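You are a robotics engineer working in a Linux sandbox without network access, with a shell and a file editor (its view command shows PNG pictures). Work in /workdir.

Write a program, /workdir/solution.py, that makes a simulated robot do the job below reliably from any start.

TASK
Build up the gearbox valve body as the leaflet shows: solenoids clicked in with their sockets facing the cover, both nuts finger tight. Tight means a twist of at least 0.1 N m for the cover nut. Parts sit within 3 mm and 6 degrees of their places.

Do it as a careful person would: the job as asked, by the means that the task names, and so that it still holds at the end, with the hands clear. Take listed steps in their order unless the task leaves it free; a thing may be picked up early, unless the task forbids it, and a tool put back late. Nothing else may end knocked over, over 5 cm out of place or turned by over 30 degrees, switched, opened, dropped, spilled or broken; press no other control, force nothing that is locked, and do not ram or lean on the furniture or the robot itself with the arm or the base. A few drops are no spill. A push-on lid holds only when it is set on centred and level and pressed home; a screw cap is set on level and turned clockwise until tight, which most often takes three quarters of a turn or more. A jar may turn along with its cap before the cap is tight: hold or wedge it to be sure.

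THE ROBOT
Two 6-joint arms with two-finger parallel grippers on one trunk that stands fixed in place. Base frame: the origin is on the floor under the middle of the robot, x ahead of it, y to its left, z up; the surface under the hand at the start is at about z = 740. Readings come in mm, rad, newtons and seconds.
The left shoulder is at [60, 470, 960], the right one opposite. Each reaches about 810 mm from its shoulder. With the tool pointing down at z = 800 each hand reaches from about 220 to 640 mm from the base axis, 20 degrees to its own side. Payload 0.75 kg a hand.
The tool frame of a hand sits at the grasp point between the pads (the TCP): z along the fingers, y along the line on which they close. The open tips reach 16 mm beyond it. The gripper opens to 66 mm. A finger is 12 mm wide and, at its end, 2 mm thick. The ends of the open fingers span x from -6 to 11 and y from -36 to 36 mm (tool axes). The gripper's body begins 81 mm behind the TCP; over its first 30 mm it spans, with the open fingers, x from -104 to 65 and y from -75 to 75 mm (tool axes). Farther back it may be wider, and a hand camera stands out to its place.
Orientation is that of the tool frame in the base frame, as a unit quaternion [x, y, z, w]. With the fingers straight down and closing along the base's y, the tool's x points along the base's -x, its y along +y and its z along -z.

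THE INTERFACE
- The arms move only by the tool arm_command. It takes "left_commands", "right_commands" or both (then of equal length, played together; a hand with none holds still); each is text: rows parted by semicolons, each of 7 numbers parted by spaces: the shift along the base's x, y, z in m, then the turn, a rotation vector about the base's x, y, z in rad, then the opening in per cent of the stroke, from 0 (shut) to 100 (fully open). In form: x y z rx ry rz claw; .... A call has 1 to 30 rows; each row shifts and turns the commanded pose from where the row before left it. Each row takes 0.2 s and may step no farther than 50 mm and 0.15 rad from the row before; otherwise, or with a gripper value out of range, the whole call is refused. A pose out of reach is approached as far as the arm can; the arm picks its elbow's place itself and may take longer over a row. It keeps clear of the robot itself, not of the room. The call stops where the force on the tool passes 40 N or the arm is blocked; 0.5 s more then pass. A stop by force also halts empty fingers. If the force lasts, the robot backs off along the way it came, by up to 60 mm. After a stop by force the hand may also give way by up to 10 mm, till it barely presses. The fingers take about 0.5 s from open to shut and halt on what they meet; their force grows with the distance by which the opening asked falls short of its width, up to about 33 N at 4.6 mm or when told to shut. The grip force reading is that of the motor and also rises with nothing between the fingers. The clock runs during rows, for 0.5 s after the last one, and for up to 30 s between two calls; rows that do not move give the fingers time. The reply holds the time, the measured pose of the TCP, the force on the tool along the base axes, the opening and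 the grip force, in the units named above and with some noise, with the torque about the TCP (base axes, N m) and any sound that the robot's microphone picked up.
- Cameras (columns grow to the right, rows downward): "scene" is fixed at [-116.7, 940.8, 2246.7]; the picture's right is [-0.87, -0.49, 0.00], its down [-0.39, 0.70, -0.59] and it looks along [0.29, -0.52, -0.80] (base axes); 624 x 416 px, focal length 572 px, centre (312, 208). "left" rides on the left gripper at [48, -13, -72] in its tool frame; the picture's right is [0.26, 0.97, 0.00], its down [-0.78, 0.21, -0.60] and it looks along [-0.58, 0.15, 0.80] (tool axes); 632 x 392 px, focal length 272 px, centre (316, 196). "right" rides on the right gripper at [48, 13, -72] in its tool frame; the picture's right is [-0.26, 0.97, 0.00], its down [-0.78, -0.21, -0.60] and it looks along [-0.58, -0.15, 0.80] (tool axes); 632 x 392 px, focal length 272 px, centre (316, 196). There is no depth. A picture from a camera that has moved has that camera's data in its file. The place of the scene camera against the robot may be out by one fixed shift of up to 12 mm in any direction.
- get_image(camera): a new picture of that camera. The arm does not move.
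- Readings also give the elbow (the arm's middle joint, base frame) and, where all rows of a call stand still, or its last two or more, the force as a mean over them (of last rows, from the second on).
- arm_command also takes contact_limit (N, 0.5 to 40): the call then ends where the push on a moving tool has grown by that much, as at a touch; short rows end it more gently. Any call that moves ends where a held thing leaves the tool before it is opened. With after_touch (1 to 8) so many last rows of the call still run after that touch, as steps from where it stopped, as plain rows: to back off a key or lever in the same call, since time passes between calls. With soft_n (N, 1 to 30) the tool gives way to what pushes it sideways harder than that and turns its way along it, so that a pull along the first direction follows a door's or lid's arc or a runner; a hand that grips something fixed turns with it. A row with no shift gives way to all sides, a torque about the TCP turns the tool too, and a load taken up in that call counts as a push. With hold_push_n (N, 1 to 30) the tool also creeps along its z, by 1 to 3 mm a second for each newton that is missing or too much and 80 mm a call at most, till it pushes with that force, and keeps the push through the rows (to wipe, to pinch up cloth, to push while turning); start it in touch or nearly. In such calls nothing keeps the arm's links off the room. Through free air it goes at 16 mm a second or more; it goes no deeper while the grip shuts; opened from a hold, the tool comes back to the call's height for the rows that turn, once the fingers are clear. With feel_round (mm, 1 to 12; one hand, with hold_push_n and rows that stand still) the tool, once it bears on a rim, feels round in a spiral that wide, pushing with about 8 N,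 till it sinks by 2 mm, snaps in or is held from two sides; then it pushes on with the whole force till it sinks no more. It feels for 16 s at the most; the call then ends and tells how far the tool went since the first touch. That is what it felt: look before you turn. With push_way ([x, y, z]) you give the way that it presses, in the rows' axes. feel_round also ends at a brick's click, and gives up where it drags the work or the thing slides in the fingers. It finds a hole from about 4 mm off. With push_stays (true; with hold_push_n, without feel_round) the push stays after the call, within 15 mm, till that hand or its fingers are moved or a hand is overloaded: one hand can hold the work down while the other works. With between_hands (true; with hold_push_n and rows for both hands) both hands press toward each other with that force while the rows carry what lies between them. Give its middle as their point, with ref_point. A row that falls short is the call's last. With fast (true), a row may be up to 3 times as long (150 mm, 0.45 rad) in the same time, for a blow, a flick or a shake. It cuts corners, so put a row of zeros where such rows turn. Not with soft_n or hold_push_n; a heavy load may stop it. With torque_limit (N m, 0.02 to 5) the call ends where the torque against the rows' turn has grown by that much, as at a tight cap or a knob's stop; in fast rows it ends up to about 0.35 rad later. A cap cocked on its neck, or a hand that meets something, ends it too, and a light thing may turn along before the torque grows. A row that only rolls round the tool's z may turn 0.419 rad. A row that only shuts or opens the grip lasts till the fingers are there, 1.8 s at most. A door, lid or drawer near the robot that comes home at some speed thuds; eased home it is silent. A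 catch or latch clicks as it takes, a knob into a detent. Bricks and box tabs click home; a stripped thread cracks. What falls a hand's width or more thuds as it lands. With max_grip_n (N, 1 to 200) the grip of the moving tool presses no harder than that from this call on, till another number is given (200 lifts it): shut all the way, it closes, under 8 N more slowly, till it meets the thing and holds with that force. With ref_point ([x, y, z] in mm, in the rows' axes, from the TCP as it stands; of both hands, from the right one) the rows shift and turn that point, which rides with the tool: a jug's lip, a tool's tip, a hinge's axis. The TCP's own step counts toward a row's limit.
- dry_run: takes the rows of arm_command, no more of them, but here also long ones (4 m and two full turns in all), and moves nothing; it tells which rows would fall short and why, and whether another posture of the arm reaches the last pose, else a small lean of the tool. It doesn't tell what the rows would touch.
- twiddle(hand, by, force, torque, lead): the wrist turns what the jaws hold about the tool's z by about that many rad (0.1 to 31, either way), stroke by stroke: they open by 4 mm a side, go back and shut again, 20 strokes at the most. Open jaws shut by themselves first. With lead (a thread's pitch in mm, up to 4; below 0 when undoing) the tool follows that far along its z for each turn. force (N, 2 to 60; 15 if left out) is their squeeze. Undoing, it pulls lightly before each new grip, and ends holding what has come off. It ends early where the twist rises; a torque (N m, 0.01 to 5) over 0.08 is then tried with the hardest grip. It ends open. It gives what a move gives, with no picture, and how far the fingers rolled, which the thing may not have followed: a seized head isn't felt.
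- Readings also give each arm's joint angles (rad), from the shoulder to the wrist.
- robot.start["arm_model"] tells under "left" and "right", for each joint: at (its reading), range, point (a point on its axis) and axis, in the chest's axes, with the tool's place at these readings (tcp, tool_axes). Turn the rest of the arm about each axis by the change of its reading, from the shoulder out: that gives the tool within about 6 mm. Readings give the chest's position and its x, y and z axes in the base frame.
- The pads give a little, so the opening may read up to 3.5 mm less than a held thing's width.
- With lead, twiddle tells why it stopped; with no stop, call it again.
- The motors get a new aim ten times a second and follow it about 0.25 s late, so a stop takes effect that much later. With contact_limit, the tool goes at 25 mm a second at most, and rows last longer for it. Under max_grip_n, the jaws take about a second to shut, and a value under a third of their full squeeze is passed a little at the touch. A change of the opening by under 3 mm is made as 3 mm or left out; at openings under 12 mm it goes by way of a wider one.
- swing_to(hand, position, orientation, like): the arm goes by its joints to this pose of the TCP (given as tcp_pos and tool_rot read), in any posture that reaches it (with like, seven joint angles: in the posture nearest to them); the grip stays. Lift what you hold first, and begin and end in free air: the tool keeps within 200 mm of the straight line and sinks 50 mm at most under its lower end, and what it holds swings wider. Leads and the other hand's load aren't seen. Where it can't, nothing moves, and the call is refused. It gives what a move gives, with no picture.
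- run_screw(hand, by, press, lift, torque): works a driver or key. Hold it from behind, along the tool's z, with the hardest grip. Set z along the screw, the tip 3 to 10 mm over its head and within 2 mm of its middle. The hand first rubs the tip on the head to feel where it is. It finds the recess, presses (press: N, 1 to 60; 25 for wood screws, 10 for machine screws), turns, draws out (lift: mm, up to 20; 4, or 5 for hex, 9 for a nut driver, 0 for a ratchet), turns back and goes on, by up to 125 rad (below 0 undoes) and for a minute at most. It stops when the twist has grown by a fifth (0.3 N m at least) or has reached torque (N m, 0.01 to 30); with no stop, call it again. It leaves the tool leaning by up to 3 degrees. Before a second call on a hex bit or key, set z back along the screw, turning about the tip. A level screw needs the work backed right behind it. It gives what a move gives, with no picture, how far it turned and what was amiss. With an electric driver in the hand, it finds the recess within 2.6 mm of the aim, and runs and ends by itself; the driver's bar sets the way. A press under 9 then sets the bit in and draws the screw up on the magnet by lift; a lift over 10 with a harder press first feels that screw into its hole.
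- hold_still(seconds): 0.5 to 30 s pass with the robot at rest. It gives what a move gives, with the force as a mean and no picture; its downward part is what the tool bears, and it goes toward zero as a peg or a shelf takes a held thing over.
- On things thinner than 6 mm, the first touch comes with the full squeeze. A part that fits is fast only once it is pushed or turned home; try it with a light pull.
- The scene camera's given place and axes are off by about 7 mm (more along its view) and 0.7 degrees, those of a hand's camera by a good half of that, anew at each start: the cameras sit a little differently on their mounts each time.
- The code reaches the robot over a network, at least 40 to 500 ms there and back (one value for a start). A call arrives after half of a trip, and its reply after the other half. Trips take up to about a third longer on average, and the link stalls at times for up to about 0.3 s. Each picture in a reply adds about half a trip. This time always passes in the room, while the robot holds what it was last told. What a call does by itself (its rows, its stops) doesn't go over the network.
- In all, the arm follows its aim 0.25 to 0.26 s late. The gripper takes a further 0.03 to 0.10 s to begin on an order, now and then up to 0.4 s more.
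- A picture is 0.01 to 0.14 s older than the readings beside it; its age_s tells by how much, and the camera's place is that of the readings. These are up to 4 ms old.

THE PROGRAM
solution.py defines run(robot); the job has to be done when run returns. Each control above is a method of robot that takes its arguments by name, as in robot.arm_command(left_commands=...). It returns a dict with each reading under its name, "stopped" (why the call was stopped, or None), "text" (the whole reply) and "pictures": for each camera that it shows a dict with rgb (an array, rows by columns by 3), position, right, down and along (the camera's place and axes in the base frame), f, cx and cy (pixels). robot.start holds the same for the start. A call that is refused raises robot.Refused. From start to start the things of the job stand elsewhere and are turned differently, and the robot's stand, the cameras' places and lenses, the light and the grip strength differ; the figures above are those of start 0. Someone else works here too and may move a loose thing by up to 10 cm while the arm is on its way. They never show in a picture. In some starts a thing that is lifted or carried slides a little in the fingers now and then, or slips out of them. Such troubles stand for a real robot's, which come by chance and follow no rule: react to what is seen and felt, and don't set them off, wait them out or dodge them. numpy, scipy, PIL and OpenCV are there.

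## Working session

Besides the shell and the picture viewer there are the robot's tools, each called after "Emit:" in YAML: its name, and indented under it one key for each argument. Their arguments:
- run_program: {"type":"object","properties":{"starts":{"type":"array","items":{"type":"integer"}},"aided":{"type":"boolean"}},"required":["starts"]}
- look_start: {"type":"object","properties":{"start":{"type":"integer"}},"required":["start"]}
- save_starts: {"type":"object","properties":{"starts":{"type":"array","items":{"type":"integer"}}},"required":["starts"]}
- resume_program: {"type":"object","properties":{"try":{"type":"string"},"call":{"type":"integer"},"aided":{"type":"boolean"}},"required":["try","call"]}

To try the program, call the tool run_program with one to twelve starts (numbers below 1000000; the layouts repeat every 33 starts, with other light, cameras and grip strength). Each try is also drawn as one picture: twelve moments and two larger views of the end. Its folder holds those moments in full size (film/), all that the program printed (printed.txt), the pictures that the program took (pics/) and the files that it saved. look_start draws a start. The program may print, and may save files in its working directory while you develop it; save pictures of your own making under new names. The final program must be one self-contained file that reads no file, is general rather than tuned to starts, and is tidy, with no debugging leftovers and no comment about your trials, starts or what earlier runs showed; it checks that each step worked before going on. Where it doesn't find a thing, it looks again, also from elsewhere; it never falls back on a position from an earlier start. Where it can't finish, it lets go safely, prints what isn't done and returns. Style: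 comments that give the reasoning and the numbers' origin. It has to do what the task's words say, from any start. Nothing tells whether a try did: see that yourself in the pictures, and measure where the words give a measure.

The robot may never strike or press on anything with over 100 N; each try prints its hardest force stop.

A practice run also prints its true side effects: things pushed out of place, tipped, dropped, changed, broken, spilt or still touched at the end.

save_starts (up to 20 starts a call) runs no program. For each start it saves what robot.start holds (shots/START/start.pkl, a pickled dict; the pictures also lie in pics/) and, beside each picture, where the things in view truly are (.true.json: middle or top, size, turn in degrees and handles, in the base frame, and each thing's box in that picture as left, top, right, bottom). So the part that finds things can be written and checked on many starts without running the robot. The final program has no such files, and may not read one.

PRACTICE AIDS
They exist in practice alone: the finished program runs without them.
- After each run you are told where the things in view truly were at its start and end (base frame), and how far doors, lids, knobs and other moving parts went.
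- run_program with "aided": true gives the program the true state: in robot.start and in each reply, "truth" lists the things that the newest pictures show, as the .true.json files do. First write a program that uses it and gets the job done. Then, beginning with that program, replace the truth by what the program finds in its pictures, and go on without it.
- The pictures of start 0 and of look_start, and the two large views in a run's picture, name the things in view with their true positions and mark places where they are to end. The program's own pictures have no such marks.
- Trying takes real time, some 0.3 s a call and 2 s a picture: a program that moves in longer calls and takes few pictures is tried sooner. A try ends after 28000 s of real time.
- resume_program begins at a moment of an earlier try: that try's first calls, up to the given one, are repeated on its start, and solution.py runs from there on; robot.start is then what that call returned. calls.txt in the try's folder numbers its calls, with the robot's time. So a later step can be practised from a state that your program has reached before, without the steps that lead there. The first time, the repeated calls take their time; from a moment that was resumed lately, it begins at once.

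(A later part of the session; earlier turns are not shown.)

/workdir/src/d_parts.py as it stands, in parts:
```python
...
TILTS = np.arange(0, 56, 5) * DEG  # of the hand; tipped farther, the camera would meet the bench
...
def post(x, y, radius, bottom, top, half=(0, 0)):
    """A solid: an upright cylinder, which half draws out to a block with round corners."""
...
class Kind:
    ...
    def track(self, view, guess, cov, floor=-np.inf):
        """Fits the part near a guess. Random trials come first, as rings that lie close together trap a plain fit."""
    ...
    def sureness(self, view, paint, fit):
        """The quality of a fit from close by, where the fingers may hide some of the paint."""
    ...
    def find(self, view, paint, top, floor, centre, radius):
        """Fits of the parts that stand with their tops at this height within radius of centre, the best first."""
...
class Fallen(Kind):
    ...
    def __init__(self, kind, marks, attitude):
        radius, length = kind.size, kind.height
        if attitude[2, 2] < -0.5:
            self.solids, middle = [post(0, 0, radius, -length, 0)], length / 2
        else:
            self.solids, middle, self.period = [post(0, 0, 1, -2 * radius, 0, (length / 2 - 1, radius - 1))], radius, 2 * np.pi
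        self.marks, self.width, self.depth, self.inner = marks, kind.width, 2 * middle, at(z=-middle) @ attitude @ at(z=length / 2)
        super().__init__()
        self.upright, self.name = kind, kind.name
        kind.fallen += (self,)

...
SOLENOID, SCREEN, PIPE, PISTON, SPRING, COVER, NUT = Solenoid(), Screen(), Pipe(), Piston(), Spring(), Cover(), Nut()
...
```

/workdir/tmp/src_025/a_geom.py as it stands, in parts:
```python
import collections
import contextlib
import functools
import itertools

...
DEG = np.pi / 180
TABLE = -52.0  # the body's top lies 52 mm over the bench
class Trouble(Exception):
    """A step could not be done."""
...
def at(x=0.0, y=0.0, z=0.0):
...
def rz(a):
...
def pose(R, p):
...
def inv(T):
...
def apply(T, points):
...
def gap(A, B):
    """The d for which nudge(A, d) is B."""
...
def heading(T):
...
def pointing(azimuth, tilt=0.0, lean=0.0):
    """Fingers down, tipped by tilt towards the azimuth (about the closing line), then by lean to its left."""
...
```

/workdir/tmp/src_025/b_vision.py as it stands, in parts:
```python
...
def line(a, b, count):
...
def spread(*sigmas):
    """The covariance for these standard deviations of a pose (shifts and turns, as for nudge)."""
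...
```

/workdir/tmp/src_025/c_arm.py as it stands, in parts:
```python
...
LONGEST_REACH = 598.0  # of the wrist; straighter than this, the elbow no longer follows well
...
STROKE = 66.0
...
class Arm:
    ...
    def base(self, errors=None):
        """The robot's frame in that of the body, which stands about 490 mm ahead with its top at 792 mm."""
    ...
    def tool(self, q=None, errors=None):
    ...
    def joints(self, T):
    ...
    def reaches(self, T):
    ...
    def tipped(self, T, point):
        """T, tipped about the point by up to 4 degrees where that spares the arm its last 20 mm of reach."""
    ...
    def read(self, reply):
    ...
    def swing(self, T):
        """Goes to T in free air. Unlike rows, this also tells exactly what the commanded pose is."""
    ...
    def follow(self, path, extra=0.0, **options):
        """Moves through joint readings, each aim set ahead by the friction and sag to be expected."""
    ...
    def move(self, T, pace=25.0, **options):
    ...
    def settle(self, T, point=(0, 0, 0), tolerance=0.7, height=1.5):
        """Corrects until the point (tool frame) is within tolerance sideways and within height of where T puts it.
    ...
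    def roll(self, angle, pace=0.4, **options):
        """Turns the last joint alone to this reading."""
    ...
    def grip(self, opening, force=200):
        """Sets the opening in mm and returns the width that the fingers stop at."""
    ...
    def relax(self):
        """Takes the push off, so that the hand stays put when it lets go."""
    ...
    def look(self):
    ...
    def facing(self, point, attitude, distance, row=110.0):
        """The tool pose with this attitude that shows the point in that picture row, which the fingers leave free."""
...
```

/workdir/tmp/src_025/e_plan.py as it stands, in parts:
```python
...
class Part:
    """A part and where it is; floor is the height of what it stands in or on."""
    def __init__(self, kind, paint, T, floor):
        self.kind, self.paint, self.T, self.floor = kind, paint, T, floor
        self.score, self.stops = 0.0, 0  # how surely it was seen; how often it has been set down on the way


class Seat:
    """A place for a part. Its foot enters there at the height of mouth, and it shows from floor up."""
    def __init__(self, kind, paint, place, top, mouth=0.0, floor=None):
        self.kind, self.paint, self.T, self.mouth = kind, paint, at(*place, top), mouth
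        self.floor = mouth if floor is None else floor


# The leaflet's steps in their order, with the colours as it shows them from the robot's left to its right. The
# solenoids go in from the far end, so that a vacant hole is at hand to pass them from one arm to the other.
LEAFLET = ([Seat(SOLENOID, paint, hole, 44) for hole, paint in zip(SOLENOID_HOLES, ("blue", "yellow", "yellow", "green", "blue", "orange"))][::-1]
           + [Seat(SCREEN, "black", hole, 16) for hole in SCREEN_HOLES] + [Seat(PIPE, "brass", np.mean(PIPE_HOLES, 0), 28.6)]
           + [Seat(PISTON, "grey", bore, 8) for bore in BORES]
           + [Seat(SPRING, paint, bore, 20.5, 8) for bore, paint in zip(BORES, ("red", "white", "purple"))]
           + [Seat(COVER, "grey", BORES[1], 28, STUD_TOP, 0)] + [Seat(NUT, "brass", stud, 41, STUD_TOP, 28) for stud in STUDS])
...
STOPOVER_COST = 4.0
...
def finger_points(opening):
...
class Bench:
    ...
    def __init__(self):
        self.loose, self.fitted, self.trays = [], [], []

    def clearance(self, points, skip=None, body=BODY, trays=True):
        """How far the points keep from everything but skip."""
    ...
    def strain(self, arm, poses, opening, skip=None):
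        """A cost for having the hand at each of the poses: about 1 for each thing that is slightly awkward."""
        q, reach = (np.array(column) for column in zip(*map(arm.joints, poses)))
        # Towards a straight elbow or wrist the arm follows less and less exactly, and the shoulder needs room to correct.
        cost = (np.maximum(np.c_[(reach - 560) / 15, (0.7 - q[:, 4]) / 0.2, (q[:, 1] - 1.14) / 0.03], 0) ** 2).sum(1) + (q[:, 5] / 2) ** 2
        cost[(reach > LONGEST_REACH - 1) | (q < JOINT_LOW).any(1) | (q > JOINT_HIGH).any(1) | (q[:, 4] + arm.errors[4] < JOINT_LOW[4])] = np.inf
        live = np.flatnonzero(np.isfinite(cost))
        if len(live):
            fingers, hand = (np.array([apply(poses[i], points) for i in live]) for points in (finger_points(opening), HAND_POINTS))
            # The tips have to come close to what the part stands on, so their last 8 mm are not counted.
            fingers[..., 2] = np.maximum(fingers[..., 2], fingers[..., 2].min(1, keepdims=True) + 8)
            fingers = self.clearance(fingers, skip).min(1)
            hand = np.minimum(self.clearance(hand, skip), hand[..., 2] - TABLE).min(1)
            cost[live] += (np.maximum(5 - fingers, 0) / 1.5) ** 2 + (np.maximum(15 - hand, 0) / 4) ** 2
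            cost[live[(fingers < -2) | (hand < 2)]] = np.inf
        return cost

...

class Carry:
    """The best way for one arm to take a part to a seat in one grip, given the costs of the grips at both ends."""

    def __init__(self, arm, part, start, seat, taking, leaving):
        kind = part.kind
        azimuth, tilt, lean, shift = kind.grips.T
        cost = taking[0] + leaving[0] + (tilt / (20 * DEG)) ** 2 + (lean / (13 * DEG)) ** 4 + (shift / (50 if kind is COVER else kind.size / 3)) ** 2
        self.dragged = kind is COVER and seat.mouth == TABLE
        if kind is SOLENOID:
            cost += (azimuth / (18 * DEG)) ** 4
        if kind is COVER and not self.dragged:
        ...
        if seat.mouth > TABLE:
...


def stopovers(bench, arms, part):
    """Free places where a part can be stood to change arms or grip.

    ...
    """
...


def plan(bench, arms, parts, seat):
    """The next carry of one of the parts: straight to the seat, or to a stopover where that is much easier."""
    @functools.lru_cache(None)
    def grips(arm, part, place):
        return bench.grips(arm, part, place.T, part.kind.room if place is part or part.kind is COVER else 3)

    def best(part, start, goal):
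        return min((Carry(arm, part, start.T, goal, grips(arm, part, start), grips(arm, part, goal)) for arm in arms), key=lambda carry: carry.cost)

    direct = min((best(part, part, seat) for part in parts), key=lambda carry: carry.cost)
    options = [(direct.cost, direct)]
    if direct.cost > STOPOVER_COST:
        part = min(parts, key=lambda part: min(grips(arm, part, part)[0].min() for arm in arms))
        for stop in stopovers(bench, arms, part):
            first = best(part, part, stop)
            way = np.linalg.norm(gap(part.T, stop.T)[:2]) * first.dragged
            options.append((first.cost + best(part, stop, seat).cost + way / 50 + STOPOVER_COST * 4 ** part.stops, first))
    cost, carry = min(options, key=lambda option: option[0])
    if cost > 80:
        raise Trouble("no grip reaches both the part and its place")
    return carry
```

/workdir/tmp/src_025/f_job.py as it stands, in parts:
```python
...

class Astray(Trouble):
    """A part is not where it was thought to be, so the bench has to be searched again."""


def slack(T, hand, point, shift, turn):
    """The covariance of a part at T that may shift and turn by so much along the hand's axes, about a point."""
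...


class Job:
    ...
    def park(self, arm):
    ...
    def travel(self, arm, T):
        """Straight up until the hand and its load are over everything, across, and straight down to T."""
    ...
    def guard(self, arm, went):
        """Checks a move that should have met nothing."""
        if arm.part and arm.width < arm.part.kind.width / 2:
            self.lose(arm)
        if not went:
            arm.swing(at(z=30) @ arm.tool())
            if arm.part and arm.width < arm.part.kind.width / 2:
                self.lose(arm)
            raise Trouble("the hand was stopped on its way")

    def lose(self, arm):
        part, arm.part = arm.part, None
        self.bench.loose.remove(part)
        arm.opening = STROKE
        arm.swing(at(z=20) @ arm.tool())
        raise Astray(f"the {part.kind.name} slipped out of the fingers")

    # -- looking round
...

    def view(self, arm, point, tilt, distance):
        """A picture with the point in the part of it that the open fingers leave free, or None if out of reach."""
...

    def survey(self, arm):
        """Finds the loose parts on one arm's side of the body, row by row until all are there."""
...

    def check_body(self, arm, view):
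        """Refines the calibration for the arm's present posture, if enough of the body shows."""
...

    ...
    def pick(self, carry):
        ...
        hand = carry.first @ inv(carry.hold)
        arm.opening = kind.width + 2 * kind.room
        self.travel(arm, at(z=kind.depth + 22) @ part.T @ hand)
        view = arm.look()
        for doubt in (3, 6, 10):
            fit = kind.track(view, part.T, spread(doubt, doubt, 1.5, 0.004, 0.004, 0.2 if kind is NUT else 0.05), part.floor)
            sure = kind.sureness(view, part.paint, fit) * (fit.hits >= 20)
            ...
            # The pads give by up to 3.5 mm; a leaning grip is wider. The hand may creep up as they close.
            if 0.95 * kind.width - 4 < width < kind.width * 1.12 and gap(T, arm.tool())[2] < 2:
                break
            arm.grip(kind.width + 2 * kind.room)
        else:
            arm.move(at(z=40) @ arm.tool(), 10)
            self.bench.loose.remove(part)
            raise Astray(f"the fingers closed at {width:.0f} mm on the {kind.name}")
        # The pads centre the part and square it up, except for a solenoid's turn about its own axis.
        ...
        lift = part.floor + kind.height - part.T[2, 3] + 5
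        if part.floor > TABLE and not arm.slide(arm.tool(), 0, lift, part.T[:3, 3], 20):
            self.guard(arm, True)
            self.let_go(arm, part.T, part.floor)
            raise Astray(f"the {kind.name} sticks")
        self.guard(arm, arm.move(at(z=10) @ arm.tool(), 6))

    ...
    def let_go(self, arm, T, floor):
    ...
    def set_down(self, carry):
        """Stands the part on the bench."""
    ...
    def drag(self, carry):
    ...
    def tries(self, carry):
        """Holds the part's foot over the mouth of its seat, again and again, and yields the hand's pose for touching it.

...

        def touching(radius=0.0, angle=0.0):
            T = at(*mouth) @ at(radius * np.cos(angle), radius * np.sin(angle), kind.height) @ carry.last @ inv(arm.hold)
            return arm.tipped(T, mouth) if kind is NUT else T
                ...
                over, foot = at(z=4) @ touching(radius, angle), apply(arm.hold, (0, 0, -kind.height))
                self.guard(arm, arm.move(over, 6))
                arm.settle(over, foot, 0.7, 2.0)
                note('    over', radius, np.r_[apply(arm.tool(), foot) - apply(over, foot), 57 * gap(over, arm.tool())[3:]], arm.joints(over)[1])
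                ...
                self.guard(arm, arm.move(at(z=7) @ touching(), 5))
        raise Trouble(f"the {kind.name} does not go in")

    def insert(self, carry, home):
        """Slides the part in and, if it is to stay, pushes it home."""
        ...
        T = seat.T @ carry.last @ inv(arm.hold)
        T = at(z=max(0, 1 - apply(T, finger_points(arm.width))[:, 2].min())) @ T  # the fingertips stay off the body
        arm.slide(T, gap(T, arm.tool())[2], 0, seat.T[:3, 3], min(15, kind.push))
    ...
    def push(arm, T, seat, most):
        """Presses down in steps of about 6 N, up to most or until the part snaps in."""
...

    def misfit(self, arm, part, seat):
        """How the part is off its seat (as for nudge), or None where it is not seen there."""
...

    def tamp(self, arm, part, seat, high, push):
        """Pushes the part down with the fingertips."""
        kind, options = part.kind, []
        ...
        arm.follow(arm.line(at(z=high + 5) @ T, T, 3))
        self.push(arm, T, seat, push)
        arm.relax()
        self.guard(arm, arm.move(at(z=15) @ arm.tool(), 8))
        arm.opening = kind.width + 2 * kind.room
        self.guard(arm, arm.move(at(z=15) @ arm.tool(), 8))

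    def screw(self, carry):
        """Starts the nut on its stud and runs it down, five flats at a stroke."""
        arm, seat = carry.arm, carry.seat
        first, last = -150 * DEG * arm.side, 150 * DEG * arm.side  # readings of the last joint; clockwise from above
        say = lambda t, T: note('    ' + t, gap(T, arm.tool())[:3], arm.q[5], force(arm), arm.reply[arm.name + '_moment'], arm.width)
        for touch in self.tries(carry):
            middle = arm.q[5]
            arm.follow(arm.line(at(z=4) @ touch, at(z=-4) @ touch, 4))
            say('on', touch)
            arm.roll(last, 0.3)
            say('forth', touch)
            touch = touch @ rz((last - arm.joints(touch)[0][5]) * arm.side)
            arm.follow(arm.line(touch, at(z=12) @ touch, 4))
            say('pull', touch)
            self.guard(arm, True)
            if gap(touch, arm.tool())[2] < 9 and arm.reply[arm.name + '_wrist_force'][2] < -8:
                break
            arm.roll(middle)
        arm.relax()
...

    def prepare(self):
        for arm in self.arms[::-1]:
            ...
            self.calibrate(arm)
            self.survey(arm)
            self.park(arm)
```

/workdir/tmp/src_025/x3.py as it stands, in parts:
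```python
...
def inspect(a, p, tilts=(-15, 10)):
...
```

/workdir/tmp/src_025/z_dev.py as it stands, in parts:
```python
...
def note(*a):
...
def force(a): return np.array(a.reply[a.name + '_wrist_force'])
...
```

```bash
cd /workdir/src; python3 - <<'E'
s=open('d_parts.py').read()
s=s.replace('''        self.marks, self.width, self.depth, self.inner = marks, kind.width, 2 * middle, at(z=-middle) @ attitude @ at(z=length / 2)
''','''        self.inner = at(z=-middle) @ attitude @ at(z=length / 2)
        self.marks, self.width, self.depth = marks, kind.width / 2 + radius, middle + 8
''')
open('d_parts.py','w').write(s)

s=open('e_plan.py').read()
s=s.replace('''        self.floor = mouth if floor is None else floor
''','''        self.floor = mouth if floor is None else floor

    def holds(self, part):
        return part.floor == self.floor and np.linalg.norm(gap(self.T, part.T)[:2]) < 4
''')
s=s.replace('''        self.loose, self.fitted, self.trays = [], [], []
''','''        self.loose, self.fitted, self.trays = [], [], []
        self.shunned, self.doubted = [], []  # hand poses that led to a mishap; sightings that did not hold
''')
s=s.replace('''        live = np.flatnonzero(np.isfinite(cost))
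''','''        for T in self.shunned:
            cost += 6 * (abs(np.array(poses) - T)[:, :3] < [0.12, 0.12, 0.12, 12]).all((1, 2))
        live = np.flatnonzero(np.isfinite(cost))
''')
a=s.index('class Carry:'); b=s.index('def stopovers')
s=s[:a]+'''# An arm takes a part to a seat in one grip. hold is the part's pose in the tool frame and width that between the
# pads; first and last are turns that make no difference to the part, at the start and at the seat.
Carry = collections.namedtuple("Carry", "cost arm part seat hold width first last dragged grip")


def best_carry(arm, part, start, seat, taking, leaving):
    """The best carry from the pose start to the seat, given the costs of the grips at both ends."""
    kind = part.kind
    azimuth, tilt, lean, shift = kind.grips.T
    cost = taking[0] + leaving[0] + (tilt / (20 * DEG)) ** 2 + (lean / (13 * DEG)) ** 4 + (shift / (50 if kind is COVER else kind.size / 3)) ** 2
    dragged = kind is COVER and seat.mouth == TABLE
    if kind is SOLENOID:
        cost += (azimuth / (18 * DEG)) ** 4
    if kind is COVER and not dragged:
        # It weighs about 5 N, which is all that the shoulder can raise at 600 mm, and hangs level only in a square grip.
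        cost += (max(0, np.linalg.norm(start[:2, 3] - apply(arm.base(), arm.shoulder)[:2]) - 570) / 8) ** 2
        cost[(lean != 0) | (shift != 0)] = np.inf
    if seat.mouth > TABLE:
        cost[(shift != 0) | (tilt > 0) & (kind is NUT)] = np.inf
    best = cost.argmin()
    first, last = rz(taking[1][best]), rz((taking if dragged else leaving)[1][best])
    return Carry(cost[best], arm, part, seat, kind.hold(*kind.grips[best]), kind.width, first, last, dragged, kind.grips[best] / [DEG, DEG, DEG, 1])


'''+s[b:]
a=s.index('def plan(')
s=s[:a]+'''def plan(bench, arms, parts, seat):
    """The next carry of one of the parts: straight to the seat, or to a stopover where that is much easier.

    Its cost is that of the whole way.
    """
    @functools.lru_cache(None)
    def grips(arm, part, place):
        return bench.grips(arm, part, place.T, part.kind.room if place is part or part.kind is COVER else 3)

    def best(part, start, goal):
        return cheapest(best_carry(arm, part, start.T, goal, grips(arm, part, start), grips(arm, part, goal)) for arm in arms)

    options = [best(part, part, seat) for part in parts]
    if cheapest(options).cost > STOPOVER_COST:
        part = min(parts, key=lambda part: min(grips(arm, part, part)[0].min() for arm in arms))
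        for stop in stopovers(bench, arms, part):
            first = best(part, part, stop)
            way = np.linalg.norm(gap(part.T, stop.T)[:2]) * first.dragged
            options.append(first._replace(cost=first.cost + best(part, stop, seat).cost + way / 50 + STOPOVER_COST * 4 ** part.stops))
    return cheapest(options)


def cheapest(carries):
    return min(carries, key=lambda carry: carry.cost, default=None)


def turnovers(bench, arms, part):
    """Carries that stand a fallen part up at a stopover, or lay it there so that it can be stood up next.

    The hand tips one way to take it and the other way to put it down, and the part topples the rest of the way.
    """
    shape, kind = part.kind, part.kind.upright
    foot, middle = -(part.T @ shape.inner)[:3, 2], apply(part.T, (0, 0, -shape.height / 2))
    tipping = np.arctan2(2 * kind.size, kind.height)  # tilted farther than this, it falls on its side
    around, tilts = np.arange(12) * 30 * DEG, np.r_[-TILTS[8:0:-1], TILTS]  # beyond -40 degrees the housing meets the bench

    def hands(arm, point, azimuths, width):
        poses = [at(*point) @ pointing(azimuth, tilt) @ at(-kind.pad, 0, -11.4) for azimuth in azimuths for tilt in tilts]
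        poses = np.array([at(z=max(0, TABLE + 2 - apply(T, [(-0.4, 0, 16.3), (9.4, 0, 16.3)])[:, 2].min())) @ T for T in poses])
        return poses, bench.strain(arm, poses, width + 2 * kind.room, part) + np.tile((tilts / (45 * DEG)) ** 4, len(azimuths))

    def toppling(angle, limit):
        return np.where(angle < 0.75 * limit, (angle / (0.45 * limit)) ** 4, np.inf)

    ways = [(around[::6], shape.width), (around[3::6], kind.height)] if shape.period else [(around, shape.width)]
    for arm, (azimuths, width) in itertools.product(arms, ways):
        takes, taking = hands(arm, middle, heading(part.T) + azimuths, width)
        for seat in stopovers(bench, arms, part) if np.isfinite(taking).any() else ():
            puts, leaving = hands(arm, (*seat.T[:2, 3], TABLE + min(kind.size, kind.height / 2)), around, width)
            feet = np.einsum("pij,tj->tpi", puts[:, :3, :3], foot @ takes[:, :3, :3])
            slant = np.arccos(np.clip(-feet[..., 2], -1, 1))
            # A part that is laid down is best taken next with the fingers tipped 30 degrees towards its foot.
            later = leaving.reshape(12, -1)[np.rint(np.arctan2(-feet[..., 1], -feet[..., 0]) / around[1]).astype(int), 2]
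            lying = toppling(abs(slant - np.pi / 2), np.pi / 2 - tipping) + 3 * STOPOVER_COST + np.minimum(later, 20)
            cost = taking[:, None] + leaving + np.minimum(toppling(slant, tipping), lying)
            take, put = np.unravel_index(cost.argmin(), cost.shape)
            hold, tilted = inv(takes[take]) @ part.T, slant[take, put]
            height = kind.height / 2 * abs(np.cos(tilted)) + kind.size * np.sin(tilted)
            seat.T = at(*seat.T[:2, 3], TABLE + height) @ pose((puts[put] @ hold)[:3, :3], 0) @ at(z=shape.height / 2)
            yield Carry(cost[take, put], arm, part, seat, hold, width, np.eye(4), np.eye(4), False,
                        np.array([tilts[take % len(tilts)], around[put // len(tilts)], tilts[put % len(tilts)], tilted]) / DEG)
'''
open('e_plan.py','w').write(s)

s=open('f_job.py').read()
a=s.index('class Astray'); b=s.index('def slack')
s=s[:a]+s[b:]
s=s.replace('''        if arm.part and arm.width < arm.part.kind.width / 2:
            self.lose(arm)
        if not went:
            arm.swing(at(z=30) @ arm.tool())
            if arm.part and arm.width < arm.part.kind.width / 2:
                self.lose(arm)
            raise Trouble("the hand was stopped on its way")

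    def lose(self, arm):
        part, arm.part = arm.part, None
        self.bench.loose.remove(part)
        arm.opening = STROKE
        arm.swing(at(z=20) @ arm.tool())
        raise Astray(f"the {part.kind.name} slipped out of the fingers")
''','''        if not went:
            arm.move(at(z=30) @ arm.tool(), 8)
        if arm.part and arm.width < arm.part.kind.width / 2:
            arm.part = None
            raise Trouble("it slipped out of the fingers")
        if not went:
            raise Trouble("the hand was stopped on its way")
''')
a=s.index('    def view(self'); b=s.index('    def check_body')
s=s[:a]+'''    def view(self, arm, point, tilt):
        """A picture with the point in the part of it that the open fingers leave free, or None if out of reach."""
        arm.opening = STROKE
        for more in range(0, 41, 5):
            T = arm.facing(point, pointing(0, tilt + more * DEG) @ rz(-15 * DEG * arm.side), 290, 75)
            if arm.reaches(T):
                with contextlib.suppress(Trouble):
                    self.travel(arm, T)
                return arm.look()
        return None

    @staticmethod
    def sweep(arm):
        """Rows of places that cover an arm's side of the bench, each with the hand's tilt for looking at them."""
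        middle = 300 if arm.name == "left" else -235
        return [(arm, [apply(arm.base(), (x, middle + y, 755)) for x in range(285, 740, 90)], tilt * DEG)
                for y, tilt in ((0, 18), (110, 10), (-110, 10), (0, 30), (220, 18), (-220, 18))]

    def search(self, stock, rows, strays):
        """Looks along the rows until the stock (counts by kind and paint) is found, and returns the new parts.

        Strays need not be in their holders; they may stand or lie anywhere on the bench.
        """
        bench, known, seen = self.bench, list(self.bench.loose), []
        for arm, places, tilt in rows:
            for view in filter(None, (self.view(arm, place, tilt) for place in places)):
                for kind, paint in stock:
                    rests = [(kind, kind.stored, kind.floor)] + [(shape, TABLE + shape.height, TABLE) for shape in (kind, *kind.fallen) if strays]
                    for shape, top, floor in dict.fromkeys(rests):
                        for fit in shape.find(view, paint, top, floor, view.T[:2, 3] + [130, 0], 300):
                            self.record(seen, Part(shape, paint, fit.T, floor), fit.quality, view)
            bench.loose, missing = list(known), stock.copy()
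            for part in sorted(seen, key=lambda part: -part.score):
                key = part.kind.upright, part.paint
                if part.score > 0.3 + 0.25 * strays and missing[key] and bench.clearance(apply(part.T, [(0, 0, -10)]), trays=False)[0] > 3:
                    missing[key] -= 1
                    bench.loose.append(part)
            note('search', arm.name, [(p.kind.name[:3], p.paint[:3], (p.kind.upright, *p.kind.upright.fallen).index(p.kind), round(float(p.score), 2), *(map(round, (*p.T[:2, 3], heading(p.T) / DEG)) if strays else ()), p in bench.loose) for p in seen if p.score > .2], sum(missing.values()))
            if not +missing:
                break
        found = bench.loose[len(known):]
        bench.trays += [post(*part.T[:2, 3], 34, TABLE, part.floor) for part in found if part.floor > TABLE]
        return found

    def record(self, seen, new, quality, view):
        """Adds a sighting. Lookalikes, as on the leaflet, are at another height and so shift from view to view."""
        if quality < 0.42:
            return
        part = next(filter(new.matches, seen), new)
        if part is new:
            seen.append(new)
        if part.view is not view:
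            part.score += (quality - 0.3) / 3 ** sum(map(new.matches, self.bench.doubted))
        merit = quality ** 3 / np.linalg.norm(view.T[:3, 3] - new.T[:3, 3])
        if merit > part.merit:
            part.merit, part.T = merit, new.T
        part.view = view

    def seek(self, arm, part):
        """Looks for a part anew: round its last place first, then all over the bench."""
        self.bench.loose.remove(part)
        x, y = part.T[:2, 3]
        near = [(arm, [(x + dx, y + dy, TABLE + 15) for dx in (-120, -50, 20, 90)], tilt * DEG) for dy, tilt in ((0, 10), (90, 20), (-90, 20))]
        self.search(collections.Counter([(part.kind.upright, part.paint)]), near + self.sweep(arm) + self.sweep(arm.partner), True)

'''+s[b:]

s=s.replace('''        arm.opening = kind.width + 2 * kind.room
        self.travel(arm, at(z=kind.depth + 22) @ part.T @ hand)''','''        arm.opening = carry.width + 2 * kind.room
        self.travel(arm, at(z=kind.depth + 22) @ part.T @ hand)''')
s=s.replace("0.004, 0.004, 0.2 if kind is NUT else 0.05), part.floor)","0.004, 0.004, 0.2 if kind is NUT or kind is not kind.upright else 0.05), part.floor)")
s=s.replace('''            self.bench.loose.remove(part)
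            raise Astray(f"the {kind.name} is no longer where it was")''','''            self.bench.doubted.append(copy.copy(part))
            raise Trouble("it is no longer where it was")''')
s=s.replace('''            if 0.95 * kind.width - 4 < width < kind.width * 1.12 and gap(T, arm.tool())[2] < 2:
                break
            arm.grip(kind.width + 2 * kind.room)
        else:
            arm.move(at(z=40) @ arm.tool(), 10)
            self.bench.loose.remove(part)
            raise Astray(f"the fingers closed at {width:.0f} mm on the {kind.name}")''','''            if 0.95 * carry.width - 4 < width < carry.width * 1.12 and gap(T, arm.tool())[2] < 2:
                break
            arm.grip(carry.width + 2 * kind.room)
        else:
            raise Trouble(f"the fingers closed at {width:.0f} mm")''')
s=s.replace('''part.T[:3, 3], 20):
            self.guard(arm, True)
            self.let_go(arm, part.T, part.floor)
            raise Astray(f"the {kind.name} sticks")''','''part.T[:3, 3], 25):
            self.guard(arm, True)
            self.let_go(arm, part.T, part.floor)
            raise Trouble("it sticks")''')
s=s.replace('''        raise Trouble(f"the {kind.name} does not go in")''','''        raise Trouble("it does not go in")''')
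s=s.replace('''                self.guard(arm, arm.move(over, 6))
''','''                if arm.joints(over)[1] > LONGEST_REACH + 6:
                    raise Trouble("it has shifted too far in the fingers")
                self.guard(arm, arm.move(over, 6))
''')
s=s.replace("T = at(z=max(0, 1 - apply(T, finger_points(arm.width))[:, 2].min())) @ T  # the fingertips stay off the body",
            "T = at(z=max(0, min(0, seat.floor) + 1 - apply(T, finger_points(arm.width))[:, 2].min())) @ T  # the tips stay off the body")
a=s.index('    def misfit('); b=s.index('    def tamp(')
s=s[:a]+'''    def inspect(self, arm, part, T, floor, doubt):
        """How much higher than T the part stands there, which is about doubt or less, or None if it is not seen."""
        view = arm.look()
        self.check_body(arm, view)
        fit = part.kind.track(view, at(z=doubt - 4) @ T, spread(0.6, 0.6, doubt, 0.02, 0.02, 0.3 if part.kind is NUT else 0.06), floor)
        sure = part.kind.sureness(view, part.paint, fit)
        note('    misfit', view.id, fit.hits, fit.share, sure, gap(T, fit.T) * [1, 1, 1, 57, 57, 57], np.sqrt(fit.cov[2, 2]))
        return gap(T, fit.T)[2] if sure > 0.4 else None

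'''+s[b:]
s=s.replace('''        """Pushes the part down with the fingertips."""''','''        """Pushes the part down with the fingertips. Returns how much too high they find it then."""''')
s=s.replace('''        self.push(arm, T, seat, push)
        arm.relax()
        self.guard(arm, arm.move(at(z=15) @ arm.tool(), 8))
        arm.opening = kind.width + 2 * kind.room
        self.guard(arm, arm.move(at(z=15) @ arm.tool(), 8))
''','''        self.push(arm, T, seat, push)
        felt = gap(T, arm.tool())[2]
        arm.relax()
        self.guard(arm, arm.move(at(z=15) @ arm.tool(), 8))
        arm.opening = kind.width + 2 * kind.room
        self.guard(arm, arm.move(at(z=15) @ arm.tool(), 8))
        return felt

    def finish(self, carry):
        """Checks that the part is home, and pushes it down until it is. For a solenoid only the click tells."""
        arm, part, seat, kind = carry.arm, carry.part, carry.seat, carry.part.kind
        felt = np.inf
        for tries_left in (2, 1, 0):
            if kind is SOLENOID and arm.snapped:
                return
            high = self.inspect(arm, part, seat.T, seat.floor, 4)
            if high is None:
                raise Trouble("it is not to be seen in its place")
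            if kind is not SOLENOID and (high < 1.2 or abs(felt) < 1.8):
                return
            if tries_left:
                felt = self.tamp(arm, part, seat, max(high, 0), {SOLENOID: 33, SPRING: 4}.get(kind, 25))
        raise Trouble("it does not go home")
''')
a=s.index('    def screw('); b=s.index('    def prepare(')
s=s[:a]+'''    def start_nut(self, carry):
        """Turns the nut onto its stud until a light pull no longer lifts it."""
        arm, seat = carry.arm, carry.seat
        say = lambda t, T: note('    ' + t, gap(T, arm.tool())[:3], arm.q[5], force(arm), arm.reply[arm.name + '_moment'], arm.width)
        for touch in self.tries(carry):
            middle = arm.q[5]
            arm.follow(arm.line(at(z=4) @ touch, at(z=-4) @ touch, 4))
            say('on', touch)
            # About the nut's own axis, which may lie a little beside that of the wrist.
            turned = [touch @ arm.hold @ rz(-a) @ inv(arm.hold) for a in np.linspace(0, ROLL - arm.side * middle, 20)]
            arm.follow([arm.joints(at(z=-4) @ T)[0] for T in turned])
            say('forth', turned[-1])
            arm.follow(arm.line(turned[-1], at(z=12) @ turned[-1], 4))
            say('pull', turned[-1])
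            self.guard(arm, True)
            if gap(turned[-1], arm.tool())[2] < 9 and arm.reply[arm.name + "_wrist_force"][2] < -8:
                break
            arm.roll(middle)
        arm.relax()
        arm.part, carry.part.T, carry.part.floor = None, at(*seat.T[:2, 3], seat.mouth + NUT.height - 0.5), seat.floor

    def tighten(self, carry):
        """Runs the nut down, five flats and so 1.04 mm of its M8 thread at a stroke."""
        arm, part, seat = carry.arm, carry.part, carry.seat
        say = lambda t, T: note('    ' + t, gap(T, arm.tool())[:3], arm.q[5], force(arm), arm.reply[arm.name + '_moment'], arm.width)
        for _ in range(14):
            T = arm.tipped(at(*seat.T[:2, 3], part.T[2, 3]) @ carry.last @ inv(carry.hold), seat.T[:3, 3])
            here, T = (T @ rz(roll - arm.side * arm.joints(T)[0][5]) for roll in (arm.side * arm.q[5], -ROLL))
            arm.grip(28)
            arm.follow(arm.line(here, at(z=7) @ here, 7))
            arm.roll(-ROLL * arm.side)
            arm.follow(arm.line(at(z=7) @ T, T, 4))
            say('open', T)
            arm.settle(T, (0, 0, 11), 1.0, 1.5)
            arm.grip(0)
            say('shut', T)
            tight = self.twist(arm)
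            if tight:
                break
            part.T = at(*seat.T[:2, 3], max(part.T[2, 3] - 1.04, seat.T[2, 3] + 0.5))
        arm.grip(28)
        arm.move(at(z=35) @ arm.tool(), 8)
        arm.roll(0.0)
        high = self.inspect(arm, part, seat.T, seat.floor, 4)
        if not tight or high is None or high > 2.5:
            raise Trouble("it has not come down tight")

    @staticmethod
    def twist(arm):
        """Turns the nut through one stroke. Returns whether it has come tight on the way."""
        free = arm.width
        while arm.side * arm.q[5] < ROLL - 0.1:
            if arm.roll(ROLL * arm.side, 0.18, torque_limit=0.15) or "torque" not in (arm.reply["stopped"] or ""):
                break
            # A stop takes the twist off again, so it is put back and measured; the wrist's friction makes up
            # 0.04 N m of the reading at most. Towards 0.3 N m the nut's corners prise the pads apart by a millimetre.
            arm.roll(arm.q[5] + 0.22 * arm.side, 0.06)
            note('    tight?', arm.q[5], arm.reply[arm.name + '_moment'], arm.width, free)
            if arm.reply[arm.name + "_moment"][2] + 0.1 * np.clip(arm.width - free, 0, 0.6) > 0.19:
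                return True
        return False

    # -- the steps of the job

    def place(self, carry, home):
        """Lets go of the part at the carry's seat; home tells whether it is to stay there."""
        if carry.dragged:
            self.drag(carry)
        elif carry.seat.mouth == TABLE:
            self.set_down(carry)
        elif carry.part.kind is NUT:
            self.start_nut(carry)
        else:
            self.insert(carry, home)

    def recover(self, carry):
        """After a mishap, puts back what is still in the hand, or else finds out where the part has got to."""
        arm, part, seat = carry.arm, carry.part, carry.seat
        self.bench.shunned.append(part.T @ carry.first @ inv(carry.hold))
        if arm.part:
            origin = Seat(part.kind, part.paint, (0, 0), 0, part.floor)
            origin.T = part.T
            with contextlib.suppress(Trouble):
                return self.place(carry._replace(seat=origin, last=carry.first), False)
            self.let_down(arm)
        for T, turn, floor in ((seat.T, carry.last, seat.floor), (part.T, carry.first, part.floor)):
            if floor > TABLE:  # it may have stayed in a hole at either end, and may stand out of it
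                arm.opening = min(STROKE, carry.width + 24)
                with contextlib.suppress(Trouble):
                    self.travel(arm, at(z=part.kind.depth + 40) @ T @ turn @ inv(carry.hold))
                high = self.inspect(arm, part, T, floor, 10)
                if high is not None:
                    part.T, part.floor = at(z=high) @ T, floor
                    return None
        return self.seek(arm, part)

    def let_down(self, arm):
        """Lowers what the hand holds until it touches something, and lets go."""
        if arm.part:
            foot = apply(arm.tool() @ arm.hold, (0, 0, -arm.part.kind.height))
            arm.move(at(z=TABLE - foot[2]) @ arm.tool(), 5, contact_limit=12)
            arm.part = None
            arm.grip(min(STROKE, arm.width + 12))

    def choose(self, seat):
        """The next carry for the seat. A part that is on its way comes first and a fallen one last."""
        bench, sort = self.bench, (seat.kind, seat.paint)
        for _ in range(3):
            parts = [part for part in bench.loose if (part.kind.upright, part.paint) == sort]
            standing = [part for part in parts if part.kind is seat.kind]
            for some in filter(None, ([part for part in standing if part.stops], standing)):
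                carry = plan(bench, self.arms, some, seat)
                if carry.cost < 80:
                    return carry
            carry = cheapest(carry for part in parts if part not in standing for carry in turnovers(bench, self.arms, part))
            if carry and carry.cost < 80:
                return carry
            # What is out of reach may have been a false sighting.
            bench.doubted += parts
            bench.loose = [part for part in bench.loose if part not in parts]
            arm = next(arm for arm in self.arms if arm.name == seat.kind.side)
            self.search(collections.Counter({sort: max(1, len(parts))}), self.sweep(arm) + self.sweep(arm.partner), True)
        raise Trouble("none was found within reach")

    def fit(self, seat):
        """Takes a part of the right sort to the seat, by way of stopovers where needed, and makes it fast there."""
        resume = False
        for _ in range(16):
            if not resume:
                carry = self.choose(seat)
            arm, part = carry.arm, carry.part
            note(seat.kind.name, seat.paint, arm.name, 'stop' if carry.seat is not seat else '', carry.seat.T[:2, 3], carry.grip, carry.cost, heading(carry.first) / DEG, heading(carry.last) / DEG, 'call', self.robot.n, 'resume' * resume, 'turnover' * (part.kind is not seat.kind))
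            try:
                if not resume:
                    self.pick(carry)
                    arm.snapped = False
                    self.place(carry, carry.seat is seat)
                    part.stops += 1
                if carry.seat is seat:
                    (self.tighten if seat.kind is NUT else self.finish)(carry)
                    self.bench.loose.remove(part)
                    self.bench.fitted.append(part)
                    return
                if part.kind is not seat.kind:
                    self.seek(arm, part)
            except (Trouble, self.robot.Refused) as trouble:
                note('ASTRAY', trouble)
                self.recover(carry)
                # A part that is in its seat is finished from there; if that fails too, it is taken out again.
                resume = part in self.bench.loose and seat.holds(part) and (seat.kind is NUT or not resume)
        raise Trouble("too many tries have failed")

'''+s[b:]
s=s.replace('''            self.survey(arm)
''','''            self.search(collections.Counter((seat.kind, seat.paint) for seat in LEAFLET if seat.kind.side == arm.name), self.sweep(arm), False)
''')
s=s.replace('''def slack(T''','''ROLL = 150 * DEG  # the wrist rolls this far to either side, clockwise from above towards the plus


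def slack(T''')
open('f_job.py','w').write(s)

s=open('e_plan.py').read()
s=s.replace('''        self.score, self.stops = 0.0, 0  # how surely it was seen; how often it has been set down on the way
''','''        self.score, self.merit, self.view = 0.0, 0.0, None  # of all sightings together; of the best one; the last one
        self.stops = 0  # how often it has been set down on the way

    def matches(self, other):
        """Whether two sightings are of the same thing."""
        d = gap(self.T, other.T)
        return ((self.kind, self.paint, self.floor) == (other.kind, other.paint, other.floor)
                and np.linalg.norm(d[:2]) < 9 and (self.kind.period < 2 * np.pi or abs(d[5]) < 0.6))
''')
open('e_plan.py','w').write(s)
s=open('a_geom.py').read()
s=s.replace("import contextlib\n","import contextlib\nimport copy\n")
open('a_geom.py','w').write(s)
E
cd ../tmp; grep -c snap ../runs/025_start*/notes.txt | tr '\n' ' '
```

```text
../runs/025_start1/notes.txt:6 ../runs/025_start10/notes.txt:6 ../runs/025_start13/notes.txt:6 ../runs/025_start16/notes.txt:6 ../runs/025_start17/notes.txt:6 ../runs/025_start19/notes.txt:6 ../runs/025_start22/notes.txt:6 ../runs/025_start23/notes.txt:6 ../runs/025_start25/notes.txt:6 ../runs/025_start27/notes.txt:0 ../runs/025_start4/notes.txt:6 ../runs/025_start6/notes.txt:6 
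```

```bash
cd /workdir/src; python3 - <<'E'
s=open('f_job.py').read()
s=s.replace("            arm.follow(arm.line(here, at(z=7) @ here, 7))\n","            arm.move(at(z=7) @ here, 7)\n")
s=s.replace('''        else:
            raise Trouble(f"the fingers closed at {width:.0f} mm")''','''        else:
            arm.move(at(z=40) @ arm.tool(), 10)
            raise Trouble(f"the fingers closed at {width:.0f} mm")''')
s=s.replace("T = at(*mouth) @ at(radius * np.cos(angle), radius * np.sin(angle), kind.height) @ carry.last @ inv(arm.hold)",
"T = at(radius * np.cos(angle), radius * np.sin(angle), seat.mouth + kind.height - seat.T[2, 3]) @ seat.T @ carry.last @ inv(arm.hold)")
open('f_job.py','w').write(s)
s=open('e_plan.py').read()
s=s.replace("@ at(-kind.pad, 0, -11.4) for azimuth","@ at(-shape.pad, 0, -11.4) for azimuth")
open('e_plan.py','w').write(s)
E
cat > xb.py <<'E'
def tumble(job, part, rng):
    bench = job.bench; arm = job.arms[1]; kind = part.kind
    cost, turns = bench.grips(arm, part, part.T, kind.room)
    carry = best_carry(arm, part, part.T, Seat(kind, part.paint, (0, 0), 0, TABLE), (cost, turns), (0 * turns, turns))
    if not carry.cost < 15: return
    try:
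        job.pick(carry)
        for _ in range(3000):
            p = part.T[:3, 3] + rng.uniform(-70, 70, 3) if rng.random() < 0.5 and part.floor == TABLE else np.array([rng.uniform(-190, -130), rng.uniform(-130, 60), 0])
            T = at(p[0], p[1], TABLE + rng.uniform(35, 70)) @ pointing(rng.uniform(-np.pi, np.pi), carry.grip[1] * DEG + rng.choice([70, 80, -70, -85]) * DEG)
            if bench.clearance(np.array([[p[0], p[1], TABLE + 5]]), part)[0] < 35: continue
            if bench.strain(arm, [T], kind.width + 8, part)[0] < 3: break
        else: T = at(p[0], p[1], TABLE + 60) @ pointing(0, 0); note('no drop')
        job.travel(arm, T)
        arm.part = None; arm.grip(kind.width + 20); note('dropped', kind.name, p)
        part.T = at(p[0], p[1], TABLE); arm.move(at(z=30) @ arm.tool())
    except Trouble as t: note('ASTRAY', t)
    job.seek(arm, part)

def run(robot):
    job = Job(robot); bench = job.bench
    job.prepare()
    rng = np.random.default_rng(int(abs(robot.start['left_tcp_pos'][0]) * 10))
    for seat in SEATS:
        parts = [p for p in bench.loose if (p.kind, p.paint) == (seat.kind, seat.paint)]
        if seat.kind in DROP:
            others = parts[1:]
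            tumble(job, parts[0], rng)
            hide = [p for p in others if p in bench.loose]
            for p in hide: p.paint = 'hidden'
            job.fit(seat)
            for p in hide: p.paint = seat.paint
        else: job.fit(seat)
    for arm in job.arms: job.park(arm)
SEATS = LEAFLET[9:12]; DROP = (PISTON,)
E
../tmp/build.sh xb.py
```

```text
(no output)
```

Emit:
run_program:
  starts: [1,2,6,13]

```text
start 1: the program ran to its end; ended at 1036 s after 583 calls; force stops 0; side effects: none; picture: runs/028_start1/film.png
truly, at the start (base frame, mm): accumulator piston middle [514.0, -132.0, 752.0], turned -68.0 degrees; coil spring middle [385.0, -164.0, 762.0], turned -61.0 degrees; accumulator piston middle [620.0, -99.0, 752.0], turned -56.0 degrees; coil spring middle [410.0, -208.0, 762.0], turned -61.0 degrees; accumulator piston middle [571.0, -254.0, 752.0], turned -73.0 degrees; coil spring middle [360.0, -120.0, 762.0], turned -61.0 degrees; oil screen middle [309.0, -132.0, 766.0], turned -61.0 degrees; oil screen middle [329.0, -167.0, 766.0], turned -61.0 degrees; feed pipe middle [362.0, -225.0, 772.0], turned -61.0 degrees; accumulator cover middle [636.0, 365.0, 755.0], turned -77.0 degrees; shift solenoid middle [412.0, 407.0, 781.0], turned -53.0 degrees; shift solenoid middle [442.0, 367.0, 781.0], turned -53.0 degrees; shift solenoid middle [472.0, 327.0, 781.0], turned -53.0 degrees; shift solenoid middle [361.0, 369.0, 781.0], turned -53.0 degrees; shift solenoid middle [391.0, 329.0, 781.0], turned -53.0 degrees; shift solenoid middle [421.0, 289.0, 781.0], turned -53.0 degrees
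truly, at the end (base frame, mm): accumulator piston middle [458.0, 155.0, 788.0], turned 149.0 degrees; coil spring middle [385.0, -164.0, 762.0], turned -61.0 degrees; accumulator piston middle [458.0, 115.0, 788.0], turned 102.0 degrees; coil spring middle [410.0, -208.0, 762.0], turned -61.0 degrees; accumulator piston middle [458.0, 75.0, 788.0], turned -58.0 degrees; coil spring middle [360.0, -120.0, 762.0], turned -61.0 degrees; oil screen middle [309.0, -132.0, 766.0], turned -61.0 degrees; oil screen middle [329.0, -167.0, 766.0], turned -61.0 degrees; feed pipe middle [362.0, -225.0, 772.0], turned -61.0 degrees; accumulator cover middle [636.0, 365.0, 755.0], turned -77.0 degrees; shift solenoid middle [412.0, 407.0, 781.0], turned -53.0 degrees; shift solenoid middle [442.0, 367.0, 781.0], turned -53.0 degrees; shift solenoid middle [472.0, 327.0, 781.0], turned -53.0 degrees; shift solenoid middle [361.0, 369.0, 781.0], turned -53.0 degrees; shift solenoid middle [391.0, 329.0, 781.0], turned -53.0 degrees; shift solenoid middle [421.0, 289.0, 781.0], turned -53.0 degrees

start 2: the program ran to its end; ended at 1067 s after 550 calls; force stops 0; side effects: none; picture: runs/028_start2/film.png
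truly, at the start (base frame, mm): accumulator piston middle [496.0, -208.0, 752.0], turned -97.0 degrees; coil spring middle [407.0, -168.0, 762.0], turned -68.0 degrees; accumulator piston middle [539.0, -104.0, 752.0], turned -70.0 degrees; coil spring middle [426.0, -214.0, 762.0], turned -68.0 degrees; accumulator piston middle [581.0, -313.0, 752.0], turned -85.0 degrees; coil spring middle [389.0, -121.0, 762.0], turned -68.0 degrees; oil screen middle [337.0, -125.0, 766.0], turned -68.0 degrees; oil screen middle [352.0, -163.0, 766.0], turned -68.0 degrees; feed pipe middle [376.0, -225.0, 772.0], turned -68.0 degrees; accumulator cover middle [696.0, 295.0, 755.0], turned -101.0 degrees; shift solenoid middle [518.0, 425.0, 781.0], turned -83.0 degrees; shift solenoid middle [524.0, 376.0, 781.0], turned -83.0 degrees; shift solenoid middle [530.0, 326.0, 781.0], turned -83.0 degrees; shift solenoid middle [455.0, 418.0, 781.0], turned -83.0 degrees; shift solenoid middle [460.0, 368.0, 781.0], turned -83.0 degrees; shift solenoid middle [466.0, 319.0, 781.0], turned -83.0 degrees
truly, at the end (base frame, mm): accumulator piston middle [458.0, 155.0, 788.0], turned -88.0 degrees; coil spring middle [407.0, -168.0, 762.0], turned -68.0 degrees; accumulator piston middle [458.0, 115.0, 788.0], turned -70.0 degrees; coil spring middle [426.0, -214.0, 762.0], turned -68.0 degrees; accumulator piston middle [458.0, 75.0, 788.0], turned 119.0 degrees; coil spring middle [389.0, -121.0, 762.0], turned -68.0 degrees; oil screen middle [337.0, -125.0, 766.0], turned -68.0 degrees; oil screen middle [352.0, -163.0, 766.0], turned -68.0 degrees; feed pipe middle [376.0, -225.0, 772.0], turned -68.0 degrees; accumulator cover middle [696.0, 295.0, 755.0], turned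 -101.0 degrees; shift solenoid middle [518.0, 425.0, 781.0], turned -83.0 degrees; shift solenoid middle [524.0, 376.0, 781.0], turned -83.0 degrees; shift solenoid middle [530.0, 326.0, 781.0], turned -83.0 degrees; shift solenoid middle [455.0, 418.0, 781.0], turned -83.0 degrees; shift solenoid middle [460.0, 368.0, 781.0], turned -83.0 degrees; shift solenoid middle [466.0, 319.0, 781.0], turned -83.0 degrees

start 6: the program ran to its end; ended at 1129 s after 602 calls; force stops 0; side effects: none; picture: runs/028_start6/film.png
truly, at the start (base frame, mm): accumulator piston middle [560.0, -111.0, 752.0], turned -118.0 degrees; coil spring middle [387.0, -187.0, 762.0], turned -86.0 degrees; accumulator piston middle [634.0, -118.0, 752.0], turned -125.0 degrees; coil spring middle [391.0, -236.0, 762.0], turned -86.0 degrees; accumulator piston middle [523.0, -323.0, 752.0], turned -88.0 degrees; coil spring middle [383.0, -137.0, 762.0], turned -86.0 degrees; oil screen middle [332.0, -125.0, 766.0], turned -86.0 degrees; oil screen middle [335.0, -165.0, 766.0], turned -86.0 degrees; feed pipe middle [340.0, -232.0, 772.0], turned -86.0 degrees; accumulator cover middle [548.0, 426.0, 755.0], turned -100.0 degrees; shift solenoid middle [397.0, 416.0, 781.0], turned -83.0 degrees; shift solenoid middle [403.0, 366.0, 781.0], turned -83.0 degrees; shift solenoid middle [410.0, 317.0, 781.0], turned -83.0 degrees; shift solenoid middle [334.0, 408.0, 781.0], turned -83.0 degrees; shift solenoid middle [340.0, 358.0, 781.0], turned -83.0 degrees; shift solenoid middle [346.0, 309.0, 781.0], turned -83.0 degrees
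truly, at the end (base frame, mm): accumulator piston middle [458.0, 75.0, 788.0], turned 140.0 degrees; coil spring middle [387.0, -187.0, 762.0], turned -86.0 degrees; accumulator piston middle [458.0, 115.0, 788.0], turned -126.0 degrees; coil spring middle [391.0, -236.0, 762.0], turned -86.0 degrees; accumulator piston middle [458.0, 155.0, 788.0], turned 116.0 degrees; coil spring middle [383.0, -137.0, 762.0], turned -86.0 degrees; oil screen middle [332.0, -125.0, 766.0], turned -86.0 degrees; oil screen middle [335.0, -165.0, 766.0], turned -86.0 degrees; feed pipe middle [340.0, -232.0, 772.0], turned -86.0 degrees; accumulator cover middle [548.0, 426.0, 755.0], turned -100.0 degrees; shift solenoid middle [397.0, 416.0, 781.0], turned -83.0 degrees; shift solenoid middle [403.0, 366.0, 781.0], turned -83.0 degrees; shift solenoid middle [410.0, 317.0, 781.0], turned -83.0 degrees; shift solenoid middle [334.0, 408.0, 781.0], turned -83.0 degrees; shift solenoid middle [340.0, 358.0, 781.0], turned -83.0 degrees; shift solenoid middle [346.0, 309.0, 781.0], turned -83.0 degrees

start 13: the program ran to its end; ended at 615 s after 381 calls; force stops 0; side effects: none; picture: runs/028_start13/film.png
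truly, at the start (base frame, mm): accumulator piston middle [565.0, -151.0, 752.0], turned -107.0 degrees; coil spring middle [386.0, -176.0, 762.0], turned -56.0 degrees; accumulator piston middle [694.0, -146.0, 752.0], turned -129.0 degrees; coil spring middle [415.0, -217.0, 762.0], turned -56.0 degrees; accumulator piston middle [610.0, -314.0, 752.0], turned -96.0 degrees; coil spring middle [358.0, -134.0, 762.0], turned -56.0 degrees; oil screen middle [308.0, -150.0, 766.0], turned -56.0 degrees; oil screen middle [331.0, -183.0, 766.0], turned -56.0 degrees; feed pipe middle [369.0, -238.0, 772.0], turned -56.0 degrees; accumulator cover middle [677.0, 269.0, 755.0], turned -68.0 degrees; shift solenoid middle [455.0, 459.0, 781.0], turned -57.0 degrees; shift solenoid middle [482.0, 417.0, 781.0], turned -57.0 degrees; shift solenoid middle [510.0, 375.0, 781.0], turned -57.0 degrees; shift solenoid middle [401.0, 424.0, 781.0], turned -57.0 degrees; shift solenoid middle [429.0, 382.0, 781.0], turned -57.0 degrees; shift solenoid middle [456.0, 340.0, 781.0], turned -57.0 degrees
truly, at the end (base frame, mm): accumulator piston middle [458.0, 75.0, 788.0], turned 108.0 degrees; coil spring middle [386.0, -176.0, 762.0], turned -56.0 degrees; accumulator piston middle [458.0, 155.0, 788.0], turned 26.0 degrees; coil spring middle [415.0, -217.0, 762.0], turned -56.0 degrees; accumulator piston middle [458.0, 115.0, 788.0], turned 117.0 degrees; coil spring middle [358.0, -134.0, 762.0], turned -56.0 degrees; oil screen middle [331.0, -183.0, 766.0], turned -56.0 degrees; feed pipe middle [369.0, -238.0, 772.0], turned -56.0 degrees; accumulator cover middle [677.0, 269.0, 755.0], turned -68.0 degrees; shift solenoid middle [455.0, 459.0, 781.0], turned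 -57.0 degrees; shift solenoid middle [482.0, 417.0, 781.0], turned -57.0 degrees; shift solenoid middle [510.0, 375.0, 781.0], turned -57.0 degrees; shift solenoid middle [401.0, 424.0, 781.0], turned -57.0 degrees; shift solenoid middle [429.0, 382.0, 781.0], turned -57.0 degrees; shift solenoid middle [456.0, 340.0, 781.0], turned -57.0 degrees; cover nut middle [509.0, -210.0, 746.0], turned -95.0 degrees
```

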